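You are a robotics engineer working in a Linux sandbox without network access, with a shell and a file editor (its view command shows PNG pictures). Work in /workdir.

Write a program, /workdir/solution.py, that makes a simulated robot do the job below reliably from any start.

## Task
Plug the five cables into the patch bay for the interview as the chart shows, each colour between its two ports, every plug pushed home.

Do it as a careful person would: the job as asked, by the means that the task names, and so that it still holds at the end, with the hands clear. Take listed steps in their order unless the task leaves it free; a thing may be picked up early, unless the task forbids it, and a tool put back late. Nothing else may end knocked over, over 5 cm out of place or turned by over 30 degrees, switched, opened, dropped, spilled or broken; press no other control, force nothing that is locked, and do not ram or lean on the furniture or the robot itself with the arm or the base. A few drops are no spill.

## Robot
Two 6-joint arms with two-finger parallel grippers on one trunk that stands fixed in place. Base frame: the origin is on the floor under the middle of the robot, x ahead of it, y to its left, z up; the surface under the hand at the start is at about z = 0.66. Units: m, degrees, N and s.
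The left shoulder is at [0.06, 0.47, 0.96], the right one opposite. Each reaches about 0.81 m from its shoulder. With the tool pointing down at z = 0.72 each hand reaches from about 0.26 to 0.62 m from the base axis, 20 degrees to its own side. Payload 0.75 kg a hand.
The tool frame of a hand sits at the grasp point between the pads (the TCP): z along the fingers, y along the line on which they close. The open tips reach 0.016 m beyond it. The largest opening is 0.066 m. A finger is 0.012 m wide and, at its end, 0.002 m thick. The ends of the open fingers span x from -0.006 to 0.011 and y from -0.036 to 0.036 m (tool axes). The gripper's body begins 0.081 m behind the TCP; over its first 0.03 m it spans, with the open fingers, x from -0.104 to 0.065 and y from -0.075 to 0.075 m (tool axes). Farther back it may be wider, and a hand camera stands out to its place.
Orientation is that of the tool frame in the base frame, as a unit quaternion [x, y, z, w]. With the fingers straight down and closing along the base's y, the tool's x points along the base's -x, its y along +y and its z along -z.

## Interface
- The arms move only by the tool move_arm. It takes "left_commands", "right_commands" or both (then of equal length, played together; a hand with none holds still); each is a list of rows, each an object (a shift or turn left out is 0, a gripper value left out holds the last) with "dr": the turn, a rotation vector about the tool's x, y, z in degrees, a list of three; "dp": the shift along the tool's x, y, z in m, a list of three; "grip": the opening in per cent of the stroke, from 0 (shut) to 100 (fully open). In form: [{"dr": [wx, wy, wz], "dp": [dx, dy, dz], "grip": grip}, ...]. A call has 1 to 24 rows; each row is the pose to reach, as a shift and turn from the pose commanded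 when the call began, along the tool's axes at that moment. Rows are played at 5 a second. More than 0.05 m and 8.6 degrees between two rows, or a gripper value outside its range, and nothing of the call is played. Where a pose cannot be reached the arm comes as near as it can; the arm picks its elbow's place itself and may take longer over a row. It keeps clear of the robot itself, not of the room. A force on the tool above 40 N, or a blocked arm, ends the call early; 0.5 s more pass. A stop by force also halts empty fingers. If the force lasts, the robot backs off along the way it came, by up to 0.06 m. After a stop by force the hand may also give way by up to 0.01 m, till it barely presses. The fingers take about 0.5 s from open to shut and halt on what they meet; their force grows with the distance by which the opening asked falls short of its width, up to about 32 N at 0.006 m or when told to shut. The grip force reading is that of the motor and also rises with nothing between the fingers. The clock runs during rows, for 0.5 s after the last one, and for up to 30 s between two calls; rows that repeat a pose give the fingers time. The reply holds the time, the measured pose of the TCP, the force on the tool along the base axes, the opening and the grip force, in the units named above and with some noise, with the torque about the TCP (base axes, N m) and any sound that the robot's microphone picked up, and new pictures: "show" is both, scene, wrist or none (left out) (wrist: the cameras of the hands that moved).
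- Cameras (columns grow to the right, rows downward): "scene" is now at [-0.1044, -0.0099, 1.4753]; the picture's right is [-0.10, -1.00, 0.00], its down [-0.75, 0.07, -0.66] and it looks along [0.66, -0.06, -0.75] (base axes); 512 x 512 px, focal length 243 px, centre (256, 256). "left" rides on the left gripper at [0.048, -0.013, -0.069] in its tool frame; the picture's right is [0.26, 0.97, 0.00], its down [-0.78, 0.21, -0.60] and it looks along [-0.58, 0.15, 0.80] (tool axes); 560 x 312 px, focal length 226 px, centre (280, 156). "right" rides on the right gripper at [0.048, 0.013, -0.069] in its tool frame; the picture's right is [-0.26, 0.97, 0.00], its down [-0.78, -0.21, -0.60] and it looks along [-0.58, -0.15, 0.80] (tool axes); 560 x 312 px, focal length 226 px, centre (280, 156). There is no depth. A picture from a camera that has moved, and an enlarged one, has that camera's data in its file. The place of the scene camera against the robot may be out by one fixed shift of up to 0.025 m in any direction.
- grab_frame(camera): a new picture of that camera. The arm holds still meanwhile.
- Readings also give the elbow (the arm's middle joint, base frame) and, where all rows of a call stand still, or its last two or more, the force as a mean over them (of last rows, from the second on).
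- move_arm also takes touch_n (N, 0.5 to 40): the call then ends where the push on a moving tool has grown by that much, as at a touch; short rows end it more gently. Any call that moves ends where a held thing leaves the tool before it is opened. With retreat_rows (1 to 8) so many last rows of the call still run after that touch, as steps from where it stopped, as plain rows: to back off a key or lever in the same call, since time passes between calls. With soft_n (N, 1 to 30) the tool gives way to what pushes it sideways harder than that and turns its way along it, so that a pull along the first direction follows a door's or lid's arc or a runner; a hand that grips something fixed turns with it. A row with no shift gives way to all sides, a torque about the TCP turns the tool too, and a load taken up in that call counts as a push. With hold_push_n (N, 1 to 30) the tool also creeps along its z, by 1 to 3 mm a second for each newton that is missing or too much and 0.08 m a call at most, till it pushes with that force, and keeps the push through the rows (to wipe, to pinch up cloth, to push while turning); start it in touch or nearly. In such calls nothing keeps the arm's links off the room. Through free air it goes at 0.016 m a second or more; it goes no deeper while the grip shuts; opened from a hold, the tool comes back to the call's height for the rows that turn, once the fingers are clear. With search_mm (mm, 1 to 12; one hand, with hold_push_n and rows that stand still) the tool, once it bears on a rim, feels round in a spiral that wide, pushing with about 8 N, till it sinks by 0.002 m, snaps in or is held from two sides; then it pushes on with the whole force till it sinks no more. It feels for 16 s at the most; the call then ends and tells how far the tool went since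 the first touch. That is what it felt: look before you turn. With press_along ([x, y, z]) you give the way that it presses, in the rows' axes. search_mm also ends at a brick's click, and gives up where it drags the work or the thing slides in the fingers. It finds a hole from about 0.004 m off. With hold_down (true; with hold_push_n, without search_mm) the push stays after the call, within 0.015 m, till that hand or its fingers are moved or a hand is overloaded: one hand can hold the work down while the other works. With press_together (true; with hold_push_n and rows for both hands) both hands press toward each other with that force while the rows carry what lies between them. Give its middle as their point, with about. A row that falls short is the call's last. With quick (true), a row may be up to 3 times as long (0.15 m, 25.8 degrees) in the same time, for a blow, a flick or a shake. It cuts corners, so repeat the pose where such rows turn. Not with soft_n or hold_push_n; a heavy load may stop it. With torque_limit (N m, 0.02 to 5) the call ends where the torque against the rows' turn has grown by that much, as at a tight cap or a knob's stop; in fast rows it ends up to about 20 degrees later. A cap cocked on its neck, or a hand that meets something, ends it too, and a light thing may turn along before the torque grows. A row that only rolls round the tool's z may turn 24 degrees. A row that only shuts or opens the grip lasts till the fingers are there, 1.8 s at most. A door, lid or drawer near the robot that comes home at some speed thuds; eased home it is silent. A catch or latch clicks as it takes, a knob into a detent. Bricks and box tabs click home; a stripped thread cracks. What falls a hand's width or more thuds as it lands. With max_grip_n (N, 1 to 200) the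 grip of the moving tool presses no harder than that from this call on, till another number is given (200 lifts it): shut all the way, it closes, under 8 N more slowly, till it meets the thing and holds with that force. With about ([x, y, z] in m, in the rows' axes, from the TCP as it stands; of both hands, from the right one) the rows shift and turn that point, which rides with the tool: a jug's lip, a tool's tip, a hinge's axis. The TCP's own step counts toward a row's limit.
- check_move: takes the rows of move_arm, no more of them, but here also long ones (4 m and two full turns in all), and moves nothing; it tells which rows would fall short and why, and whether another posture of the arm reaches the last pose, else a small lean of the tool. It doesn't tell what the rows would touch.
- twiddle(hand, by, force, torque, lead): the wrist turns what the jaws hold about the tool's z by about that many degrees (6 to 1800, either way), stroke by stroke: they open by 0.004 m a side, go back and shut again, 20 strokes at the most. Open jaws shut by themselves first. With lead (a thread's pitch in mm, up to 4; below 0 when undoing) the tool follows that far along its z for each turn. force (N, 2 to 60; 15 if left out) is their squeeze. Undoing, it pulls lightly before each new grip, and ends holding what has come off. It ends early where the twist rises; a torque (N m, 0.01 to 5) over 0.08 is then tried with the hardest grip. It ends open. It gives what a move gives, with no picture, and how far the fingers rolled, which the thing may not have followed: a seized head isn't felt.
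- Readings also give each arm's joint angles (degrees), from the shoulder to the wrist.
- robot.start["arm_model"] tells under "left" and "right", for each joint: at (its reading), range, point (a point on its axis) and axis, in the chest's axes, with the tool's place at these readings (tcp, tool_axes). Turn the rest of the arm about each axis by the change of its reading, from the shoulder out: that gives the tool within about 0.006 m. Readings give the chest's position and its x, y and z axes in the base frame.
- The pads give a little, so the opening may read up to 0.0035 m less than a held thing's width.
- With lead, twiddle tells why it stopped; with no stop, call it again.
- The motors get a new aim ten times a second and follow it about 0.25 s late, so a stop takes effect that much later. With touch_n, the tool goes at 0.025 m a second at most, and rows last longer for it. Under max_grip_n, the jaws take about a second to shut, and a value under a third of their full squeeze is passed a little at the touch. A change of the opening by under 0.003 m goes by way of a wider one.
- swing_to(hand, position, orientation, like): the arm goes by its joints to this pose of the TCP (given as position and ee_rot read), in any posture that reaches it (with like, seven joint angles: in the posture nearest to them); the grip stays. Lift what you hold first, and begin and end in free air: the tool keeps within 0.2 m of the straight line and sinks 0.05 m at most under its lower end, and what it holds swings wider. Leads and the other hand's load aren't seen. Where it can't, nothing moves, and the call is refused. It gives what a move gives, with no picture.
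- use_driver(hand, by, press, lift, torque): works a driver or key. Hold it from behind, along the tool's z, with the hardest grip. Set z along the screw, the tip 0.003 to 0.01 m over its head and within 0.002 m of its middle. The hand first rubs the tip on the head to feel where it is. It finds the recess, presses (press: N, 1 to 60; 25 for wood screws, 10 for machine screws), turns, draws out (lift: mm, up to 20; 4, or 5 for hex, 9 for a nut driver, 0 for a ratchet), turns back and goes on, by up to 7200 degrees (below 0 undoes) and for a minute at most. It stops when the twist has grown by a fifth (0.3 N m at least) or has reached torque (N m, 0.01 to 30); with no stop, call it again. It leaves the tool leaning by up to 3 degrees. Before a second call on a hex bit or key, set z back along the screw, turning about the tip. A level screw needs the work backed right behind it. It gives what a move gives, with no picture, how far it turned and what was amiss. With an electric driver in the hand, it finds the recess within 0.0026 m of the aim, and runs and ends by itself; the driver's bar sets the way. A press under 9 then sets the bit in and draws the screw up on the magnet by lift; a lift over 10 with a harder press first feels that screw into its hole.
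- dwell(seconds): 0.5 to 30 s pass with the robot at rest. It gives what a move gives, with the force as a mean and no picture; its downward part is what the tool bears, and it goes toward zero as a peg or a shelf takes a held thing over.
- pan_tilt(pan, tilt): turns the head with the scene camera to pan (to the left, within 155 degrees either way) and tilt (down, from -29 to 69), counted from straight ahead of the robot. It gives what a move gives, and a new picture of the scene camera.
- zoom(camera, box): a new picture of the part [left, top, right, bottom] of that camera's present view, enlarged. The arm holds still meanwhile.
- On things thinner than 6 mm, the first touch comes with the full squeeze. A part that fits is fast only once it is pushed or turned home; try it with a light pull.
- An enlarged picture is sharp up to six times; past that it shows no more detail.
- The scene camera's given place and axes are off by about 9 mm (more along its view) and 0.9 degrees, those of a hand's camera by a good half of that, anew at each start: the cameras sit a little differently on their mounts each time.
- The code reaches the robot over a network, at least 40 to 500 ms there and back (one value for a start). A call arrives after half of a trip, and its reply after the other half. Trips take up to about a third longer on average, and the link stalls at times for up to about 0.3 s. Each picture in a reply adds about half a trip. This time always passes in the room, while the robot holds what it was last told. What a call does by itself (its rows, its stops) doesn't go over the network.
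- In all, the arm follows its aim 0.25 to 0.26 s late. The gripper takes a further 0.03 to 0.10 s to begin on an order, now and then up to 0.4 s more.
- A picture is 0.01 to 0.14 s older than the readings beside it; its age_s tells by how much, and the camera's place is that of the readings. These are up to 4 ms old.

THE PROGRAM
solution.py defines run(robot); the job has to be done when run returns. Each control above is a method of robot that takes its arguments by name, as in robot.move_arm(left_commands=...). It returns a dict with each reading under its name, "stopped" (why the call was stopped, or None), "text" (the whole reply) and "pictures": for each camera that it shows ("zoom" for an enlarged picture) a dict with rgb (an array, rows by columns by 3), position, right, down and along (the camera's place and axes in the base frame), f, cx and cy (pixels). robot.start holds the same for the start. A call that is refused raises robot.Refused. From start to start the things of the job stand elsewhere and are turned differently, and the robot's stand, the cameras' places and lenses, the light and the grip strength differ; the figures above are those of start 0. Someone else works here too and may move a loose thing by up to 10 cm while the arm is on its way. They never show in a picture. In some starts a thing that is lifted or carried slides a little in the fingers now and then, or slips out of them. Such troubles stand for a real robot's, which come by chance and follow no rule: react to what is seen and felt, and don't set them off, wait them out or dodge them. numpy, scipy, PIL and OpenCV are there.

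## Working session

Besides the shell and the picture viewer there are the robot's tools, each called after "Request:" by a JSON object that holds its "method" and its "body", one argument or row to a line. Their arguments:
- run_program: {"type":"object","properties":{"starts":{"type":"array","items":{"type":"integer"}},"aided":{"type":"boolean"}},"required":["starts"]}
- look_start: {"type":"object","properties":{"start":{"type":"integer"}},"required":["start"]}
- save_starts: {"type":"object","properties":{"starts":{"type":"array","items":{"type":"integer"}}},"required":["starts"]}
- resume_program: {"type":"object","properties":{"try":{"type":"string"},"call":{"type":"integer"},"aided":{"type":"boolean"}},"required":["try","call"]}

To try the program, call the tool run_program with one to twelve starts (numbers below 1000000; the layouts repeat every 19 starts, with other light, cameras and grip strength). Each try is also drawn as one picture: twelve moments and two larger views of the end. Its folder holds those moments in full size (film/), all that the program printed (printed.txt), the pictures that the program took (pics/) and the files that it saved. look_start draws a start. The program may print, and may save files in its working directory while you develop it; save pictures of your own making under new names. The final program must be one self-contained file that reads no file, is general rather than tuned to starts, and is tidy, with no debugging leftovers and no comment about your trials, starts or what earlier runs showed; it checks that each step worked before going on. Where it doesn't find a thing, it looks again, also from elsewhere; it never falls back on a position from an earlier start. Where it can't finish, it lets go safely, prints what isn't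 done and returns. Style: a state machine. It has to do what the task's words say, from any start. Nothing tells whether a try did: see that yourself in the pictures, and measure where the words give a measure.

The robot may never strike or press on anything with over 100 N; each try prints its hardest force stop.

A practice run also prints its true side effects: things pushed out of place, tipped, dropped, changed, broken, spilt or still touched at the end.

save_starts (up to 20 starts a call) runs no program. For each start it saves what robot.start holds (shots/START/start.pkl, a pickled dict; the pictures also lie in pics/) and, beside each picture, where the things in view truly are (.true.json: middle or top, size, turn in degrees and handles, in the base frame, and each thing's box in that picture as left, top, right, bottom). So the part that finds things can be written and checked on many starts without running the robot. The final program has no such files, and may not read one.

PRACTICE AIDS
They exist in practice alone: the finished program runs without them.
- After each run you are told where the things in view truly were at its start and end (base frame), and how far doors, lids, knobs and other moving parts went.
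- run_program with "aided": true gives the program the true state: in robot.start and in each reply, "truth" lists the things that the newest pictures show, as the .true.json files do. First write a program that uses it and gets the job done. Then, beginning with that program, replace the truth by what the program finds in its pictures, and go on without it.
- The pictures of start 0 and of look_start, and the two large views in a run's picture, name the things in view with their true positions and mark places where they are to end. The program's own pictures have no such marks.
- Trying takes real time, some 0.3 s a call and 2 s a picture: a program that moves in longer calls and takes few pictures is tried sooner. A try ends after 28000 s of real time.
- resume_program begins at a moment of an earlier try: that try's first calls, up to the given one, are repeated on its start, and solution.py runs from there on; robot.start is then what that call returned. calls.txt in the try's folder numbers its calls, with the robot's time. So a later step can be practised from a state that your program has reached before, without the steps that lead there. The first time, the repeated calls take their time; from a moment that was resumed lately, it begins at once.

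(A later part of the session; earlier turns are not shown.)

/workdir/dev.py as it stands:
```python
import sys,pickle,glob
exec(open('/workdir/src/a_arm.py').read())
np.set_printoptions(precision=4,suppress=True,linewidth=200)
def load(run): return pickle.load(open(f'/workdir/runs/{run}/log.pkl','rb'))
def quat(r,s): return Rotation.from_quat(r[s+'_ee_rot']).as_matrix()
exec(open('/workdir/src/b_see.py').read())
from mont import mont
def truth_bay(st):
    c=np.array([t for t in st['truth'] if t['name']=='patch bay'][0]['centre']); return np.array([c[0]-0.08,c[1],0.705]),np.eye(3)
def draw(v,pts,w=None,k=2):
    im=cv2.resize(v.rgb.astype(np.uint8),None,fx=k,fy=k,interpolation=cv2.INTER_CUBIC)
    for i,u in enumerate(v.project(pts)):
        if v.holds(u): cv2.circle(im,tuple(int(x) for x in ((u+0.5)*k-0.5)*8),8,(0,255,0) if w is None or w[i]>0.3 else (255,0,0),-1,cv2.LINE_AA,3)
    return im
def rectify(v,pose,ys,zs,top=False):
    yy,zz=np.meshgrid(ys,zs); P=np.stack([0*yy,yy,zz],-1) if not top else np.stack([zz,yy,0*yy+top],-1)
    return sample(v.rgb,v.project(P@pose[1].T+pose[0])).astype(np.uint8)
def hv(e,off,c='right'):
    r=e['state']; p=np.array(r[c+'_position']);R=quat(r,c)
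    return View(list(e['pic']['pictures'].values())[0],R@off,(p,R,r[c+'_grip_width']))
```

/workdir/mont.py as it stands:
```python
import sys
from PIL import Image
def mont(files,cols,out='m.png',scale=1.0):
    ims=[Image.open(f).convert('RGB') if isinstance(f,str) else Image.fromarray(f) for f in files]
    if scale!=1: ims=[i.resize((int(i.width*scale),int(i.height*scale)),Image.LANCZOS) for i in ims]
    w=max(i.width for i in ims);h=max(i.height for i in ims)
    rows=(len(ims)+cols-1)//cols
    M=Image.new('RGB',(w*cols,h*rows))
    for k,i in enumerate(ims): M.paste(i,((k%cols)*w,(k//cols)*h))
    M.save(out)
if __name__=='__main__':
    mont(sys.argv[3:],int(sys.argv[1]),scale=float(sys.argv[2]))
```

```bash
cd /workdir; grep -v '^\s*$' runs/010_start22/printed.txt | sed 's/array//g; s/  */ /g; s/m \[[^]]*\]//' | grep -v 'micro\|^cal\|^near\|^raised\|^low' | cut -c1-190 | head -62; echo; grep -v '^\s*$' runs/010_start25/printed.txt | sed 's/array//g; s/  */ /g; s/m \[[^]]*\]//' | grep -v '^cal\|^near\|^raised\|^low' | cut -c1-190 | head -40
```

```text
===== green 8
hover r t 15.3 p [ 0.5455 -0.4381 0.7417] off [-2.7 3.8 0.5] [0.8 0.3 0.3] f [-2.2 -0.4 2.4]  w 0.0281 q [ 2. 36. 111. 47. 6. -53.] []
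down r t 18.5 p [ 0.5823 -0.4309 0.6817] off [-0.5 5.5 3.1] [1. 0. 0.1] f [-6.3 -0.5 9.9]  w 0.0281 q [ 3. 50. 99. 56. 4. -61.] []
grip r t 19.5 p [ 0.5835 -0.4331 0.6813] off [0.7 3.3 2.7] [ 0.9 -0.1 -0.2] f [-4.3 -0.3 7.6]  w 0.0129 q [ 3. 50. 98. 56. 4. -60.] []
(([ 0.6 , -0.445, 0.671]), 2.0, 0)
lift r t 21.0 p [ 0.5798 -0.4314 0.7572] off [ -2.9 5.2 -11.3] [ 1. 1.2 -0.1] f [ 2.5 -0.2 -3.3]  w 0.0129 q [ 2. 38. 102. 24. 12. -28.] []
(([ 0.596, -0.44 , 0.747]), 3.0, 0)
 al [ 0.439 -0.211 0.708] -4.0 6 err [ 7. 13.4 -6.7]
 al [ 0.445 -0.198 0.706] 0.0 0 err [ 1. -2. -1.]
 al [ 0.446 -0.199 0.705] 0.0 0 err [-0. -1. 0.]
 al [ 0.446 -0.2 0.704] 0.0 0 err [-0. 0. 1.]
 al [ 0.445 -0.2 0.705] 0.0 0 err [1. 0. 0.]
 F0 [3.3 0.2 0.9] [ 0.1 -0.1 0.1] f [-2. -3. 1.] (([ 0.448, -0.2 , 0.706]), 0.0, 0) 
 F0 [6.6 0.6 0.9] [ 0.1 -0.1 0.1] f [-1. -2. 1.] (([ 0.452, -0.2 , 0.705]), 0.0, 0) 
 F1 [9.4 0.1 0.3] [ 0. -0.1 -0.1] f [-2. -0. 0.] (([ 0.455, -0.2 , 0.705]), 0.0, 0) 
 F2 [11.7 0. 0.4] [-0. -0. 0.2] f [-3. -0. -1.] (([ 0.457, -0.2 , 0.705]), 0.0, 0) 
 F3 [15.9 0.3 0.1] [-0.1 -0.3 0.1] f [-4. -1. 1.] (([ 0.461, -0.2 , 0.705]), 0.0, 0) 
 F4 [21.2 0. 0.5] [-0.3 -0.1 0.2] f [-4. -1. 0.] (([ 0.467, -0.2 , 0.705]), 0.0, 0) 
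 F4 [23.7 0.5 0.3] [-0. -0. -0.4] f [-10. -5. 4.] (([ 0.469, -0.2 , 0.705]), 0.0, 0) 
 F6 [27.6 0.6 0.1] [-0.1 -0.2 -0.1] f [-11. -2. 2.] (([ 0.473, -0.2 , 0.705]), 0.0, 0) 
 F6 [31.2 0.3 0.2] [-0.1 -0.3 -0. ] f [-11. -3. 2.] (([ 0.477, -0.2 , 0.705]), 0.0, 0) 
 F8 [34.5 0.4 0.3] [-0.1 -0.2 -0.1] f [-18. -6. 5.] (([ 0.48 , -0.2 , 0.705]), 0.0, 0) snap
 eased [34.5 0.1 0.2] [-0.1 -0. -0.1] f [-6. -3. 9.] (([ 0.48 , -0.2 , 0.705]), 0.0, 0) 
 off [14.1 -0.6 35.7] [-0.1 0.2 -0.2] f [ 3. 1. -2.] (([ 0.48 , -0.2 , 0.705]), 0.0, 0) 
===== purple 10
hover r t 96.4 p [ 0.5497 -0.52 0.7444] off [-1.3 0.4 8.4] [-0.1 -0.5 -0. ] f [-1.8 -0.2 2.2]  w 0.0278 q [-11. 37. 114. -59. -14. 42.] []
down r t 99.5 p [ 0.596 -0.5104 0.6892] off [ 2.6 3.2 10.5] [ 0.5 -0.7 0.4] f [-2.9 0.4 2.8]  w 0.0278 q [ -8. 50. 100. -56. -14. 42.] []
grip r t 100.5 p [ 0.5963 -0.5098 0.6889] off [ 2.9 3.8 10.2] [ 0.3 -0.8 0.4] f [-2.3 0.6 2.6]  w 0.0126 q [ -8. 50. 100. -56. -14. 42.] []
(([ 0.611, -0.519, 0.671]), 4.0, 0)
lift r t 101.9 p [ 0.5927 -0.5106 0.7672] off [-0.3 2.9 -1.1] [ 0.6 0. -0. ] f [ 2.2 -0.6 -3. ]  w 0.0126 q [ -8. 38. 105. -83. -11. 69.] []
(([ 0.607, -0.518, 0.749]), 4.0, 1)
 al [ 0.443 -0.288 0.702] -5.0 0 err [ 3. 19.1 3. ]
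 al [ 0.444 -0.274 0.702] -1.0 -1 err [2. 2.6 3.6]
 al [ 0.447 -0.272 0.704] 0.0 0 err [-1. 0. 1.]
 al [ 0.447 -0.272 0.705] 0.0 0 err [-1. 0. 0.]
 F0 [2.9 0.6 1. ] [ 0.1 -0.1 0. ] f [-1. -1. -0.] (([ 0.449, -0.271, 0.706]), 1.0, 0) 
 F0 [5. 0.4 1.4] [ 0.1 0. -0.1] f [-2. -1. 0.] (([ 0.451, -0.271, 0.706]), 0.0, 0) 
 F1 [ 8.3 -0.5 1.7] [ 0.2 0.2 -0.2] f [-2. -2. -0.] (([ 0.455, -0.272, 0.706]), 0.0, -2) 
 F2 [13. -0.6 3.7] [ 0.5 -0.2 -0.4] f [-2. -1. 0.] (([ 0.459, -0.272, 0.707]), 0.0, -5) 
 F3 [17.1 -0.1 1.9] [ 0.3 -0.1 -0.4] f [-5. -1. 0.] (([ 0.463, -0.272, 0.706]), 0.0, -2) 
 F4 [20.2 0.1 2.4] [ 0.2 -0.1 -0.2] f [-7. 0. -0.] (([ 0.466, -0.272, 0.706]), 0.0, -3) 
 F4 [21.9 0.2 1.3] [ 0.2 0. -0.2] f [-9. -1. 0.] (([ 0.468, -0.272, 0.706]), 0.0, -1) 
 F6 [23.9 0.2 1.2] [ 0.2 0.3 -0.3] f [-11. -2. 1.] (([ 0.47 , -0.272, 0.706]), 0.0, -1) 
 F6 [25.8 0.1 1.1] [ 0.4 0.2 -0.4] f [-10. -2. -1.] (([ 0.472, -0.272, 0.706]), 0.0, -1) 
 F8 [29.7 -0.4 1.3] [ 0.3 0. -0. ] f [-13. -2. -1.] (([ 0.475, -0.273, 0.706]), 0.0, -1) 
 F8 [31.8 -0.3 1.5] [ 0.3 0. -0.2] f [-14. -3. -2.] (([ 0.478, -0.273, 0.706]), 0.0, -1) 
 F10 [35.2 -1.3 1.5] [ 0.1 -0.1 -0.2] f [-16. -2. -2.] (([ 0.481, -0.274, 0.706]), 0.0, -2) 
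 F12 [49. -7.6 3.2] [ 0.3 -0.7 -1.3] f [ -2. 1. -16.] (([ 0.495, -0.28 , 0.706]), 2.0, -3) 
 F14 [69.3 -7.3 11.4] [ 0.6 -2.4 -1.9] f [1. 1. 1.] (([ 0.506, -0.284, 0.705]), 4.0, 1) 
 F16 [87.5 -5.5 9. ] [ 1.2 -1.8 -1.9] f [-15. -2. 1.] (([ 0.524, -0.287, 0.705]), 7.0, 1) 
 F18 [87.9 -1.1 -3.8] [ 0.7 0.6 -1. ] f [ 0. -0. -1.] (([ 0.525, -0.287, 0.705]), 8.0, 1) 
 F20 [88.1 -0.6 -3.8] [-0.1 1. -0.6] f [-1. 0. -0.] (([ 0.525, -0.287, 0.705]), 8.0, 0) 
 F22 [87.5 1.6 -4.2] [ 0.4 1.1 -0.8] f [-1. 0. -0.] (([ 0.525, -0.287, 0.705]), 8.0, 0) 
 eased [87.2 3.5 -4.4] [ 0.7 1. -0.4] f [-2. 0. -1.] (([ 0.525, -0.287, 0.705]), 8.0, 0) 
 off [57.3 -0.9 30.3] [ 0.6 1.3 -0.2] f [ 2. 1. -4.] (([ 0.525, -0.288, 0.705]), 9.0, 0) 
===== yellow 3
hover l t 167.7 p [0.4631 0.2043 0.7421] off [-2.3 -3. 3.9] [-0.7 0.2 -0.3] f [-1.9 1.3 0.7]  w 0.0281 q [ 44. 39. 106. -66. 28. 111.] []
down l t 170.8 p [0.5014 0.209 0.6863] off [-2.7 -4.5 8.2] [-0.4 -0.3 -0.4] f [-13.6 7.2 18.7]  w 0.0278 q [ 40. 51. 97. -72. 26. 114.] []
grip l t 171.6 p [0.5031 0.2086 0.6866] off [0. 0. 0.] [0. 0. 0.] f [-13.3 8.5 18.4]  w 0.02 q [ 40. 51. 97. -73. 26. 114.] stopped in row 1 (left hand): the force on the tool passed its lim
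(([0.527, 0.214, 0.671]), 11.0, 0)
lift l t 173.2 p [0.4991 0.2095 0.7674] off [-4. 0.9 -9.1] [ 1. 0.7 -0.2] f [ 1.5 -1.4 -2.2]  w 0.02 q [ 40. 38. 100. -57. 30. 96.] []
(([0.527, 0.214, 0.671]), 11.0, 0)

===== green 8
hover r t 20.0 p [ 0.496 -0.4065 0.7411] off [-3.7 2.9 -0. ] [0.9 0.6 0.3] f [-1.5 -0.1 1.8]  w 0.0281 q [ 9. 32. 122. 11. -3. -7.] []
down r t 26.1 p [ 0.5322 -0.4033 0.6799] off [-2.4 3. 1.4] [ 0.8 0.2 -0.2] f [-3.6 -0.9 5. ]  w 0.0278 q [ 9. 46. 110. 13. -6. -9.] []
grip r t 27.5 p [ 0.5323 -0.4022 0.6795] off [-2.3 4.1 1. ] [ 0.7 0.2 -0.4] f [-2.8 -0.7 3.2]  w 0.0128 q [ 9. 46. 110. 16. -6. -11.] []
(([ 0.549, -0.4 , 0.671]), 7.0, 0)
lift r t 29.2 p [ 0.5354 -0.3981 0.7146] off [0. 0. 0.] [0. 0. 0.] f [ 3. 0.1 -3.8]  w 0.0128 q [ 9. 40. 111. 10. -0. -6.] []
(([ 0.552, -0.395, 0.707]), 8.0, -1)
micro x [[1.3, 0.8, 0.4], [2.3, 0.5, 0.4], [3.4, 0.1, 0.2], [4.6, 0.7, 0.4], [4.7, 0.8, 0.4], [5.6, 0.3, 0.0], [7.6, -0.2, 0.4]]
micro z [[7.7, 0.4, 0.4], [7.6, 0.5, 0.3], [7.2, 0.4, 0.1], [7.3, 0.5, 0.2], [7.2, 0.5, 0.2], [6.8, 0.0, 0.3], [6.7, -0.4, 0.5]]
micro y [[6.8, -0.4, 0.7], [6.7, -0.6, 0.8], [7.2, -0.1, 1.5], [7.9, 1.5, 2.4], [8.8, 3.5, 3.7], [9.0, 3.8, 3.9], [8.7, 5.2, 4.5]]
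micro -z [[8.7, 5.5, 4.7], [9.0, 5.8, 4.9], [9.1, 6.1, 5.0], [9.4, 6.4, 5.3], [9.4, 6.7, 2.8], [9.9, 7.2, 2.4], [10.2, 7.6, 2.2]]
micro x [[9.9, 7.5, 1.5], [9.9, 7.7, 1.5], [10.0, 7.8, 1.4], [11.5, 7.1, 1.1], [11.9, 6.8, 0.7], [12.7, 7.8, 1.5], [13.5, 7.4, 0.9]]
 al [ 0.384 -0.147 0.705] 2.0 -2 err [12. -4.2 1.2]
 al [ 0.397 -0.15 0.706] 1.0 0 err [-1. -0.6 -1. ]
 al [ 0.396 -0.151 0.706] 0.0 1 err [-0. 1. -1.6]
 al [ 0.395 -0.15 0.704] 0.0 0 err [1. 0. 1.]
 al [ 0.396 -0.15 0.705] 0.0 0 err [-0. 0. 0.]
 F0 [2.6 1.3 0.8] [ 0.1 0.1 -0.1] f [-2. -2. 2.] (([ 0.399, -0.149, 0.706]), -1.0, 0) 
 F0 [5.6 1. 0.8] [ 0.1 0.1 -0.1] f [-3. -2. 1.] (([ 0.402, -0.149, 0.706]), -1.0, 0) 
 F1 [9.8 0.2 0.4] [ 0.3 0.4 -0.2] f [-2. -2. 1.] (([ 0.406, -0.15 , 0.706]), -1.0, -1) 
 F2 [12.8 -0.1 0.4] [-0.1 0.3 -0. ] f [-4. -3. 0.] (([ 0.409, -0.15 , 0.705]), 0.0, -1) 
 F3 [17.3 0.5 0.3] [-0. 0. -0.3] f [-4. -3. 1.] (([ 0.414, -0.15 , 0.705]), -1.0, -1) 
 F4 [21.4 0.5 0.2] [-0. 0.3 -0.4] f [-8. -3. 2.] (([ 0.418, -0.149, 0.705]), -1.0, -1) 
 F4 [22.3 0.8 0.1] [-0.1 0.4 -0.3] f [-10. -5. 4.] (([ 0.419, -0.149, 0.705]), -1.0, 0) 
 F6 [23.3 1.2 -0.4] [ 0.1 0.2 -0.4] f [-16. -6. 3.] (([ 0.42 , -0.149, 0.705]), -1.0, 0) 
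 F6 [24.2 0.8 -0.5] [-0.2 0.1 -0.1] f [-12. -4. 2.] (([ 0.421, -0.149, 0.705]), -1.0, 0) 
 F8 [28.1 0.5 0. ] [-0.1 0.1 0.1] f [-12. -4. -1.] (([ 0.425, -0.15 , 0.705]), -1.0, -1) 
 F8 [32.7 0.6 0. ] [-0.2 0.1 0.3] f [-11. -5. -1.] (([ 0.429, -0.15 , 0.705]), -1.0, -1) snap
 eased [33.1 0.1 0.2] [-0.3 0.3 0.3] f [-1. -2. 1.] (([ 0.43 , -0.15 , 0.705]), -1.0, -1) 
 off [ 6.4 4.3 36.4] [-0.2 0.5 -0.1] f [ 1. 3. -2.] (([ 0.43 , -0.15 , 0.705]), 0.0, 0) 
===== purple 10
hover r t 138.4 p [ 0.4965 -0.4899 0.745 ] off [-0.9 -1.7 9.2] [ 0.6 -0.8 -0.1] f [-2.6 0. 2.7]  w 0.0278 q [ -6. 32. 128. -22. -19. 12.] []
down r t 144.4 p [ 0.5402 -0.4852 0.6877] off [-0.1 -0.7 9. ] [ 0.4 -0.5 -0.2] f [-1.8 -0.1 2.4]  w 0.0278 q [ -4. 46. 115. -18. -19. 10.] []
grip r t 145.8 p [ 0.5412 -0.4846 0.6883] off [ 0.9 -0.1 9.6] [ 0.5 -0.6 -0. ] f [-5.2 -0.2 7.2]  w 0.0113 q [ -4. 46. 114. -19. -19. 11.] []
(([ 0.558, -0.481, 0.671]), 6.0, 0)
lift r t 147.4 p [ 0.5407 -0.4841 0.708 ] off [0. 0. 0.] [0. 0. 0.] f [-2.5 0.1 1.8]  w 0.0 q [ -4. 42. 115. -22. -16. 15.] stopped in row 3 (right hand): the held thing left the tool; the c
(([ 0.559, -0.482, 0.672]), 8.0, 0)
 al [ 0.559 -0.482 0.672] 8.0 0 err [-163. 255.1 33. ]
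 al [ 0.559 -0.482 0.672] 8.0 0 err [-163. 255.1 33. ]
 al [ 0.559 -0.482 0.672] 8.0 0 err [-163. 255.1 33. ]
```

```bash
cd /workdir; python3 - <<'E'
from dev import *
ims=[]
for s,want in ((11,[0,1]),(22,[0,1]),(25,[0])):
    L=load(f'010_start{s}')
    for tag in ('nearz','prez','seatedz'):
        E=[e for e in L if e.get('tag')==tag and 'pic' in e]
        idx={11:{'nearz':[0,1],'prez':[0,2],'seatedz':[0,1]},22:{'nearz':[0,2],'prez':[0,1],'seatedz':[0,1]},25:{'nearz':[0,2],'prez':[0],'seatedz':[0]}}[s][tag]
        for i in idx: ims.append(E[i]['pic']['pictures']['zoom']['rgb'][:,110:450])
mont(ims,6,scale=0.85)
E
```

```text
(no output)
```

View /workdir/m.png

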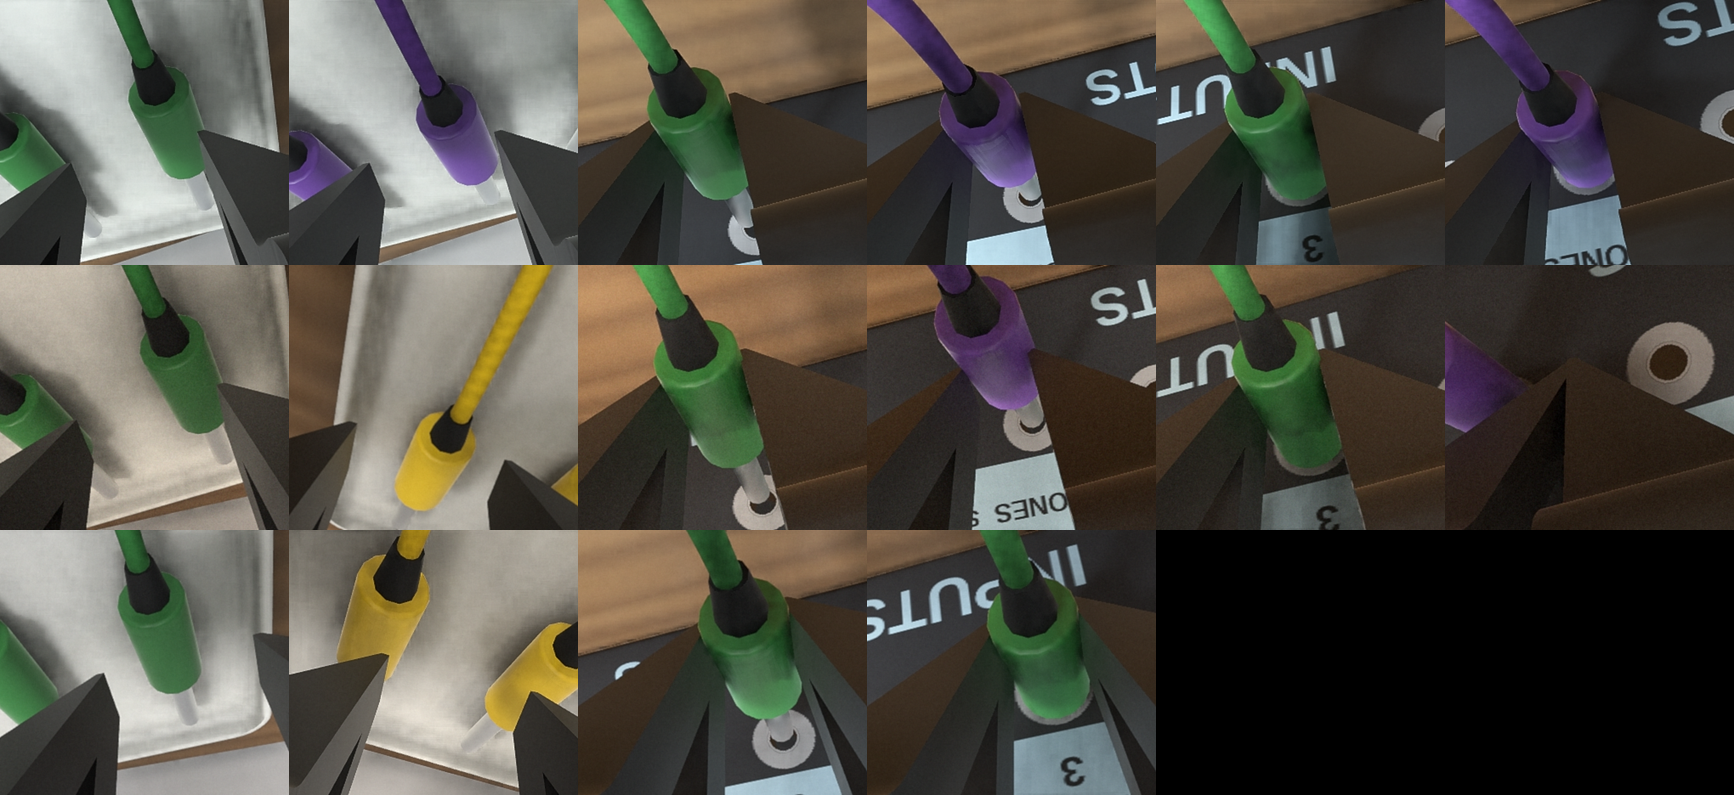

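```bash
cd /workdir; ls; ls runs; wc -l src/*; cat src/a_arm.py
```

```text
dev.py
exp_pre.py
fitk.py
fitk2.py
geo.py
k2.py
kin.py
lib0.py
lib1.py
m.png
m2.png
mont.py
pics
runs
shots
solution.py
src
start0
t1.py
t2.py
t3.py
002_start1
003_start0
004_start0
005_start11
006_start11
007_start0
007_start13
007_start3
007_start6
008_start0
008_start12
008_start3
008_start6
009_start0
009_start11
010_start11
010_start22
010_start25
  178 src/a_arm.py
  193 src/b_see.py
   45 src/e1.py
   74 src/e2.py
   15 src/x_dev.py
  505 total
import numpy as np
import cv2
from scipy import ndimage, optimize
from scipy.spatial.transform import Rotation

X, Y, Z = np.eye(3)
DOWN = np.diag([-1.0, 1.0, -1.0])


def turn(axis, degrees):
    return Rotation.from_rotvec(np.radians(degrees) * np.asarray(axis, float)).as_matrix()


def rotvec(matrix):
    return Rotation.from_matrix(matrix).as_rotvec()


def rotmat(vector):
    return Rotation.from_rotvec(vector).as_matrix()


def unit(vector):
    return vector / np.linalg.norm(vector, axis=-1, keepdims=True)


def norm(vector):
    return float(np.linalg.norm(vector))


def attitude(yaw=0.0, roll=0.0, lean=0.0):
    """Tool axes for a plug that points along yaw, the fingers leaning toward its tip."""
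    return turn(Z, yaw) @ turn(X, roll) @ turn(Y, -lean) @ DOWN


class Trouble(Exception):
    """A step did not work out."""


class Kinematics:
    """Forward and inverse kinematics of one arm's six moving joints."""

    JOINTS = [0, 1, 3, 4, 5, 6]

    def __init__(self, start, side):
        model, chest = start["arm_model"][side], np.array(start["chest position"])
        self.home = np.radians(model["at"])[self.JOINTS]
        self.limits = np.radians(model["range"])[self.JOINTS]
        self.points = np.array(model["point"])[self.JOINTS] + chest
        self.axes = unit(np.array(model["axis"])[self.JOINTS])
        self.tcp = np.array(model["tcp"]) + chest
        self.tool = Rotation.from_matrix(np.array(model["tool_axes"]).T).as_matrix()

    def forward(self, q):
        """Position, axes and Jacobian of the tool."""
        R, t, axes, points = np.eye(3), np.zeros(3), [], []
        for axis, point, step in zip(self.axes, self.points, rotmat(self.axes * (q - self.home)[:, None])):
            axes.append(R @ axis)
            points.append(R @ point + t)
            R, t = R @ step, R @ (point - step @ point) + t
        p, axes = R @ self.tcp + t, np.array(axes)
        return p, R @ self.tool, np.vstack([np.cross(axes, p - np.array(points)).T, axes.T])

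    def inverse(self, p, R, q, calm=0.0):
        """The joint angles next to q that reach the pose, or None.

        With calm, a nearly straight wrist gives up a little of the turn rather than spin the forearm.
        """
        first, forearm = q[3], np.eye(6)[3] * calm
        scale = np.array([10, 10, 10, 1, 1, 1, 1])
        for _ in range(50):
            here, axes, J = self.forward(q)
            error = scale * np.r_[p - here, rotvec(R @ axes.T), calm * (first - q[3])]
            J = scale[:, None] * np.vstack([J, forearm])
            step = np.linalg.solve(J.T @ J + 1e-6 * np.eye(6), J.T @ error)
            if np.abs(step).max() < 1e-4:
                return q if norm(p - here) < 0.001 else None
            q = q + step * min(1.0, 0.5 / np.abs(step).max())
        return None

    def postures(self, p, R):
        """The postures that reach the pose with some room left at every joint."""
        for wrist in (1.0, -1.0, 0.4):
            q = self.inverse(p, R, np.r_[self.home[:3], 0.0, wrist, 0.0], calm=0.02)
            if q is not None and 0.35 < q[2] < np.pi:
                break
        else:
            return []
        found = []
        for twin in (q, q * [1, 1, 1, 1, -1, 1] + [0, 0, 0, np.pi, 0, np.pi]):
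            twin = (twin + np.pi) % (2 * np.pi) - np.pi
            if np.all((twin > self.limits[:, 0] + 0.03) & (twin < self.limits[:, 1] - 0.03)):
                found.append(twin)
        return found


class Arm:
    """One arm: its readings, the pose that it was last told, and its moves."""

    def __init__(self, robot, side):
        self.robot, self.side = robot, side
        self.sign = 1 if side == "left" else -1
        self.kin = Kinematics(robot.start, side)
        self.read(robot.start)
        self.aim, self.aim_axes = self.p.copy(), self.R.copy()

    def read(self, reply):
        self.reply = reply
        self.p = np.array(reply[self.side + "_position"])
        self.R = Rotation.from_quat(reply[self.side + "_ee_rot"]).as_matrix()
        self.q = np.radians(reply[self.side + "_joint angles"])[Kinematics.JOINTS]
        self.force = np.array(reply.get(self.side + "_mean force", reply[self.side + "_ft_force"]))
        self.torque = np.array(reply[self.side + "_torque"])
        self.width = reply[self.side + "_grip_width"]

    def play(self, poses, grip=None, **options):
        """Sends the poses as rows; tells whether all of them were played."""
        for first in range(0, len(poses), 24):
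            part = poses[first:first + 24]
            rows = [{"dp": (self.aim_axes.T @ (p - self.aim)).tolist(),
                     "dr": np.degrees(rotvec(self.aim_axes.T @ R)).tolist()} for p, R in part]
            if grip is not None:
                rows[0]["grip"] = float(np.clip(100 * grip / 0.066, 0, 100))
            self.read(self.robot.move_arm(**{self.side + "_commands": rows}, **options))
            self.aim, self.aim_axes = part[-1]
            if self.reply["stopped"] or "out of reach" in self.reply["text"]:
                self.aim, self.aim_axes = self.p.copy(), self.R.copy()
                return False
        return True

    def between(self, start, end, step):
        (p0, R0), (p1, R1) = start, end
        twist = rotvec(R1 @ R0.T)
        count = int(max(1, np.ceil(norm(p1 - p0) / step - 1e-6), np.ceil(np.degrees(norm(twist)) / 6)))
        return [(p0 + (p1 - p0) * k / count, rotmat(twist * k / count) @ R0) for k in range(1, count + 1)]

    def line(self, p, R=None, step=0.03, **options):
        R = self.aim_axes if R is None else R
        return self.play(self.between((self.aim, self.aim_axes), (np.asarray(p, float), R), step), **options)

    def shift(self, offset, **options):
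        return self.line(self.aim + offset, **options)

    def set_grip(self, width):
        return self.play([(self.aim, self.aim_axes)], grip=width)

    def posture(self, p, R):
        """The handiest posture for the pose, or None."""
        cost = lambda q: np.abs(q - self.q)[3:].sum() + 1.5 * abs(q[3])
        return min(self.kin.postures(np.asarray(p, float), R), key=cost, default=None)

    def aimed_posture(self):
        q = self.kin.inverse(self.aim, self.aim_axes, self.q, calm=0.02)
        return self.q if q is None else q

    def route(self, q, step):
        """Poses on the straight way in joint space to the posture q."""
        start = self.aimed_posture()
        count = int(max(1, np.ceil(np.abs(q - start).max() / 0.14)))
        while True:
            poses = [self.kin.forward(start + (q - start) * k / count)[:2] for k in range(1, count + 1)]
            pairs = zip([(self.aim, self.aim_axes)] + poses, poses)
            if count > 200 or all(norm(b[0] - a[0]) < step and norm(rotvec(b[1] @ a[1].T)) < 0.14 for a, b in pairs):
                return poses
            count += 1

    def travel(self, p, R, **options):
        """A long move, in whatever posture suits the goal."""
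        q = self.posture(p, R)
        if q is None:
            raise Trouble("a pose is out of reach")
        return self.play(self.route(q, 0.045), **options)

    def glide(self, p, R=None, step=0.03, **options):
        """A short move that keeps the posture."""
        q = self.kin.inverse(np.asarray(p, float), self.aim_axes if R is None else R, self.aimed_posture(), calm=0.08)
        if q is None:
            raise Trouble("a pose is out of reach")
        return self.play(self.route(q, step), **options)
```

```bash
cd /workdir; cat src/b_see.py; cat src/x_dev.py; cat dev.py
```

```text
# ---------------------------------------------------------------- pictures and edge fitting

FINGER_TIP, FINGER_HALF, FINGER_THICK = 0.016, 0.005, 0.002
FINGER_FLARE, FINGER_WEDGE = 0.2, 0.42
# Cross-sections of a finger's blade and knuckle: height along the tool, half width, inner and outer face.
FINGER_PARTS = (((0.016, 0.005, 0.0, 0.002), (-0.045, 0.0175, 0.005, 0.028)),
                ((-0.036, 0.015, 0.008, 0.038), (-0.050, 0.015, 0.008, 0.055)))


class View:
    """A picture with its camera."""

    def __init__(self, picture, shift=0.0, hand=None):
        self.rgb = np.asarray(picture["rgb"], np.float32)[..., :3]
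        self.origin = np.array(picture["position"], float) + shift
        self.hand = hand
        axes = np.array([picture["right"], picture["down"], picture["along"]], float).T
        self.axes = Rotation.from_matrix(axes).as_matrix()
        self.f = float(picture["f"])
        self.centre = np.array([picture["cx"], picture["cy"]], float) - 0.5
        self.size = np.array(self.rgb.shape[1::-1])

    def local(self, points):
        return (points - self.origin) @ self.axes

    def project(self, points):
        local = self.local(points)
        return self.centre + self.f * local[..., :2] / np.maximum(local[..., 2:], 1e-3)

    def ray(self, pixels):
        flat = (np.asarray(pixels, float) - self.centre) / self.f
        return unit(np.concatenate([flat, np.ones_like(flat[..., :1])], axis=-1) @ self.axes.T)

    def on_level(self, pixels, height):
        ray = self.ray(pixels)
        return self.origin + ray * (height - self.origin[2]) / np.minimum(ray[..., 2:], -1e-3)

    def holds(self, pixels, margin=0.0):
        return np.all((pixels >= margin) & (pixels <= self.size - 1 - margin), axis=-1)

    def mix(self, weights):
        return self.rgb @ np.asarray(weights, np.float32)

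    def finger_mask(self, sides, margin):
        """Where the fingers of the camera's own hand cover the picture."""
        mask = np.zeros(self.rgb.shape[:2], np.uint8)
        if self.hand is not None:
            p, R, width = self.hand
            for side in sides:
                for part in FINGER_PARTS:
                    corners = [(x * half, side * (width / 2 + y), z)
                               for z, half, inner, outer in part for x in (-1, 1) for y in (inner, outer)]
                    pixels = self.project(np.array(corners) @ R.T + p)
                    cv2.fillConvexPoly(mask, cv2.convexHull(np.rint(pixels).astype(np.int32)), 1)
        grow = 2 * int(round(margin * self.f / 0.09)) + 1
        return cv2.dilate(mask, cv2.getStructuringElement(cv2.MORPH_ELLIPSE, (grow, grow))) > 0

    def shows(self, points, covered):
        """Which points lie in the picture and outside the mask."""
        pixels = self.project(points)
        column, row = np.clip(np.rint(pixels), 0, self.size - 1).astype(int).T
        return self.holds(pixels, 2) & (self.local(points)[:, 2] > 0.02) & ~covered[row, column]


def sample(image, pixels):
    pixels = np.asarray(pixels, np.float32)
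    return cv2.remap(image, pixels[..., 0], pixels[..., 1], cv2.INTER_LINEAR, borderMode=cv2.BORDER_REPLICATE)


def find_edges(image, pixels, normals, reach):
    """Along each normal: the offset, in pixels, of the best fall in brightness, and its steepness."""
    steps = np.arange(-np.ceil(reach) - 1.5, np.ceil(reach) + 1.6, 0.5)
    line = pixels[:, None] + steps[:, None] * normals[:, None]
    across = normals[:, None, ::-1] * [1, -1]
    left, middle, right = (sample(image, line + side * across) for side in (-1.0, 0.0, 1.0))
    profile = (left + middle + right) / 3
    fall = (profile[:, :-2] - profile[:, 2:]) - 0.5 * np.abs(left - right)[:, 1:-1]
    steps = steps[1:-1]
    peaks = (fall[:, 1:-1] >= fall[:, :-2]) & (fall[:, 1:-1] >= fall[:, 2:])
    best = 1 + np.argmax(peaks * fall[:, 1:-1] * np.exp(-(steps[1:-1] / reach) ** 2), axis=1)
    rows = np.arange(len(pixels))
    before, peak, after = (fall[rows, best + k] for k in (-1, 0, 1))
    fine = 0.25 * (before - after) / np.minimum(before - 2 * peak + after, -1e-6)
    return steps[best] + np.clip(fine, -0.25, 0.25), peak * peaks[rows, best - 1]


def fit_edges(view, image, outline, pose, spread, reaches, contrast):
    """Moves a rigid model till its outline lies on the picture's edges.

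    outline(p, R) gives points on the edges, their tangents, and directions toward the darker side.
    spread is how far the first pose may be off (m, rad). Returns the pose, its covariance,
    and for each point of the outline how well it met an edge (0 to 1).
    """
    p, R = pose
    prior = np.diag(np.repeat(spread, 3) ** -2.0)
    for reach in reaches:
        points, tangents, outward = outline(p, R)
        pixels = view.project(points)
        along = unit(view.project(points + 1e-4 * tangents) - pixels + 1e-12)
        normals = along[:, ::-1] * [1, -1]
        normals *= np.where(np.sum(normals * (view.project(points + 1e-4 * outward) - pixels), 1) < 0, -1, 1)[:, None]
        offsets, steepness = find_edges(image, pixels, normals, reach)
        local = view.local(points)
        local[:, 2] = np.maximum(local[:, 2], 0.02)
        met = view.holds(pixels, 2) * np.clip(2 * steepness / contrast - 1, 0, 1)
        slope = np.c_[normals, -np.sum(normals * local[:, :2], 1) / local[:, 2]] * view.f / local[:, 2:]
        slope = slope @ view.axes.T
        J = np.c_[slope, np.cross(points - p, slope)]
        drift = np.r_[p - pose[0], rotvec(R @ pose[1].T)]
        step = np.zeros(6)
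        for width in (reach, 0.6 * reach, 0.4 * reach):
            weights = met * np.clip(1 - ((offsets - J @ step) / max(width, 1.0)) ** 2, 0, 1) ** 2
            scaled = J * (weights / (0.5 * reach) ** 2)[:, None]
            information = scaled.T @ J + prior
            step = np.linalg.solve(information, scaled.T @ offsets - prior @ drift)
        p, R = p + step[:3], rotmat(step[3:]) @ R
    return (p, R), np.linalg.inv(information), weights


# ---------------------------------------------------------------- the patch bay

PORT_COUNT, PORT_PITCH = 12, 0.036
RING_RADIUS, HOLE_RADIUS = 0.00875, 0.00375
BAY_WIDTH, BAY_DEPTH, BAY_HEIGHT = 0.46, 0.16, 0.088
STRIP_END, STRIP_GAP, STRIP_LOW, STRIP_HIGH = 0.2163, 0.001, 0.0102, 0.038
TOP_STRIP_NEAR, TOP_STRIP_FAR = 0.005, 0.028
BAY_TOP = 0.045


def port_place(index):
    """A port in the bay's frame: origin amid the row of ports, x into the bay, z up."""
    return Y * PORT_PITCH * ((PORT_COUNT - 1) / 2 - index)


def bay_edges():
    """Points, tangents and dark sides of the rings and label strips, and a tag for each."""
    parts = []

    def straight(tag, a, b, dark):
        a, b = np.array(a, float), np.array(b, float)
        count = int(norm(b - a) / 0.004)
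        for k in range(count):
            parts.append((tag, a + (b - a) * (k + 0.5) / count, unit(b - a), dark))

    for index in range(PORT_COUNT):
        for tag, radius, count, sign in (("ring", RING_RADIUS, 20, 1), ("hole", HOLE_RADIUS, 8, -1)):
            for angle in np.arange(count) * 2 * np.pi / count:
                spoke = np.array([0, np.cos(angle), np.sin(angle)])
                parts.append((tag, port_place(index) + radius * spoke, np.cross(X, spoke), sign * spoke))
    straight("low", (0, -STRIP_END, STRIP_LOW), (0, STRIP_END, STRIP_LOW), -Z)
    straight("high", (0, -STRIP_END, STRIP_HIGH), (0, STRIP_END, STRIP_HIGH), Z)
    straight("near", (TOP_STRIP_NEAR, -STRIP_END, BAY_TOP), (TOP_STRIP_NEAR, STRIP_END, BAY_TOP), -X)
    straight("far", (TOP_STRIP_FAR, -STRIP_END, BAY_TOP), (TOP_STRIP_FAR, STRIP_END, BAY_TOP), X)
    for side in (-1, 1):
        straight("end", (0, side * STRIP_END, STRIP_LOW), (0, side * STRIP_END, STRIP_HIGH), side * Y)
        straight("gap", (0, side * STRIP_GAP, STRIP_LOW), (0, side * STRIP_GAP, STRIP_HIGH), -side * Y)
    return [np.array(column) for column in zip(*parts)]


# ---------------------------------------------------------------- plugs

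BARREL_RADIUS, BARREL_LENGTH, PIN_LENGTH = 0.007, 0.030, 0.030
TINTS = {"red": (1, -1, 0), "yellow": (0, 1, -1), "green": (-1, 1, 0), "blue": (-1, 0, 1), "purple": (0, -1, 1)}


def frame_along(axis):
    side = unit(np.cross(Z + 0.01 * Y, axis))
    return np.column_stack([axis, side, np.cross(axis, side)])


def barrel_outline(view, centre, axis):
    """Points, tangents and outer sides of the barrel's outline as the camera sees it."""
    eye = view.origin - centre
    ahead = eye @ axis
    toward = unit(eye - ahead * axis)
    aside = np.cross(axis, toward)
    graze = np.arccos(np.clip(BARREL_RADIUS / (eye @ toward), 0, 1))
    spokes = lambda angles: np.outer(np.cos(angles), toward) + np.outer(np.sin(angles), aside)
    parts = []
    for side in (-1, 1):
        spoke = spokes(np.full(24, side * graze))
        stations = np.linspace(-0.45, 0.45, 24)[:, None] * BARREL_LENGTH * axis
        parts.append((stations + BARREL_RADIUS * spoke, np.tile(axis, (24, 1)), spoke))
        if side * ahead > BARREL_LENGTH / 2:
            spoke = spokes(np.linspace(graze, 2 * np.pi - graze, 24))
        else:
            spoke = spokes(np.linspace(-graze, graze, 24))
        end = side * axis * BARREL_LENGTH / 2
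        parts.append((end + BARREL_RADIUS * spoke, np.cross(axis, spoke), spoke + side * axis))
    points, tangents, outward = (np.vstack(column) for column in zip(*parts))
    return points + centre, tangents, outward
import pickle
np.set_printoptions(precision=4,suppress=True,linewidth=200)
LOG=[]
def save(): pickle.dump(LOG,open('log.pkl','wb'))
def note(a,tag,quiet=False,**k):
    LOG.append(dict(tag=tag,side=a.side,aim=a.aim,aim_axes=a.aim_axes,r=a.reply,**k))
    if not quiet: print(tag,a.side[0],'t',a.reply['t'],'p',a.p,'off',((a.p-a.aim)*1000).round(1),np.degrees(rotvec(a.R@a.aim_axes.T)).round(1),'f',a.force.round(1),'m',a.torque,'w',a.width,'q',np.degrees(a.q).round(0),(a.reply['stopped'] or '')[:90],[l for l in a.reply['text'].split('\n') if 'sound' in l or 'hear' in l or 'click' in l])
def plugs(r,col): return [(np.array(t['centre']),t['yaw'],t['tilt']) for t in r.get('truth',[]) if t['name']==col+' jack plug']
def thing(r,n): return [t for t in r['truth'] if t['name']==n][0]
def held(r,col,near):
    c,yaw,tilt=min(plugs(r,col),key=lambda p:np.linalg.norm(p[0]-near))
    return c,(yaw+180)%180-90,tilt-90
def snap(a,tag,box=None):
    r=a.robot.zoom(camera=a.side,box=box) if box else a.robot.grab_frame(camera=a.side)
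    LOG.append(dict(tag=tag,side=a.side,pic=r,state=a.reply)); return r
import sys,pickle,glob
exec(open('/workdir/src/a_arm.py').read())
np.set_printoptions(precision=4,suppress=True,linewidth=200)
def load(run): return pickle.load(open(f'/workdir/runs/{run}/log.pkl','rb'))
def quat(r,s): return Rotation.from_quat(r[s+'_ee_rot']).as_matrix()
exec(open('/workdir/src/b_see.py').read())
from mont import mont
def truth_bay(st):
    c=np.array([t for t in st['truth'] if t['name']=='patch bay'][0]['centre']); return np.array([c[0]-0.08,c[1],0.705]),np.eye(3)
def draw(v,pts,w=None,k=2):
    im=cv2.resize(v.rgb.astype(np.uint8),None,fx=k,fy=k,interpolation=cv2.INTER_CUBIC)
    for i,u in enumerate(v.project(pts)):
        if v.holds(u): cv2.circle(im,tuple(int(x) for x in ((u+0.5)*k-0.5)*8),8,(0,255,0) if w is None or w[i]>0.3 else (255,0,0),-1,cv2.LINE_AA,3)
    return im
def rectify(v,pose,ys,zs,top=False):
    yy,zz=np.meshgrid(ys,zs); P=np.stack([0*yy,yy,zz],-1) if not top else np.stack([zz,yy,0*yy+top],-1)
    return sample(v.rgb,v.project(P@pose[1].T+pose[0])).astype(np.uint8)
def hv(e,off,c='right'):
    r=e['state']; p=np.array(r[c+'_position']);R=quat(r,c)
    return View(list(e['pic']['pictures'].values())[0],R@off,(p,R,r[c+'_grip_width']))
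```

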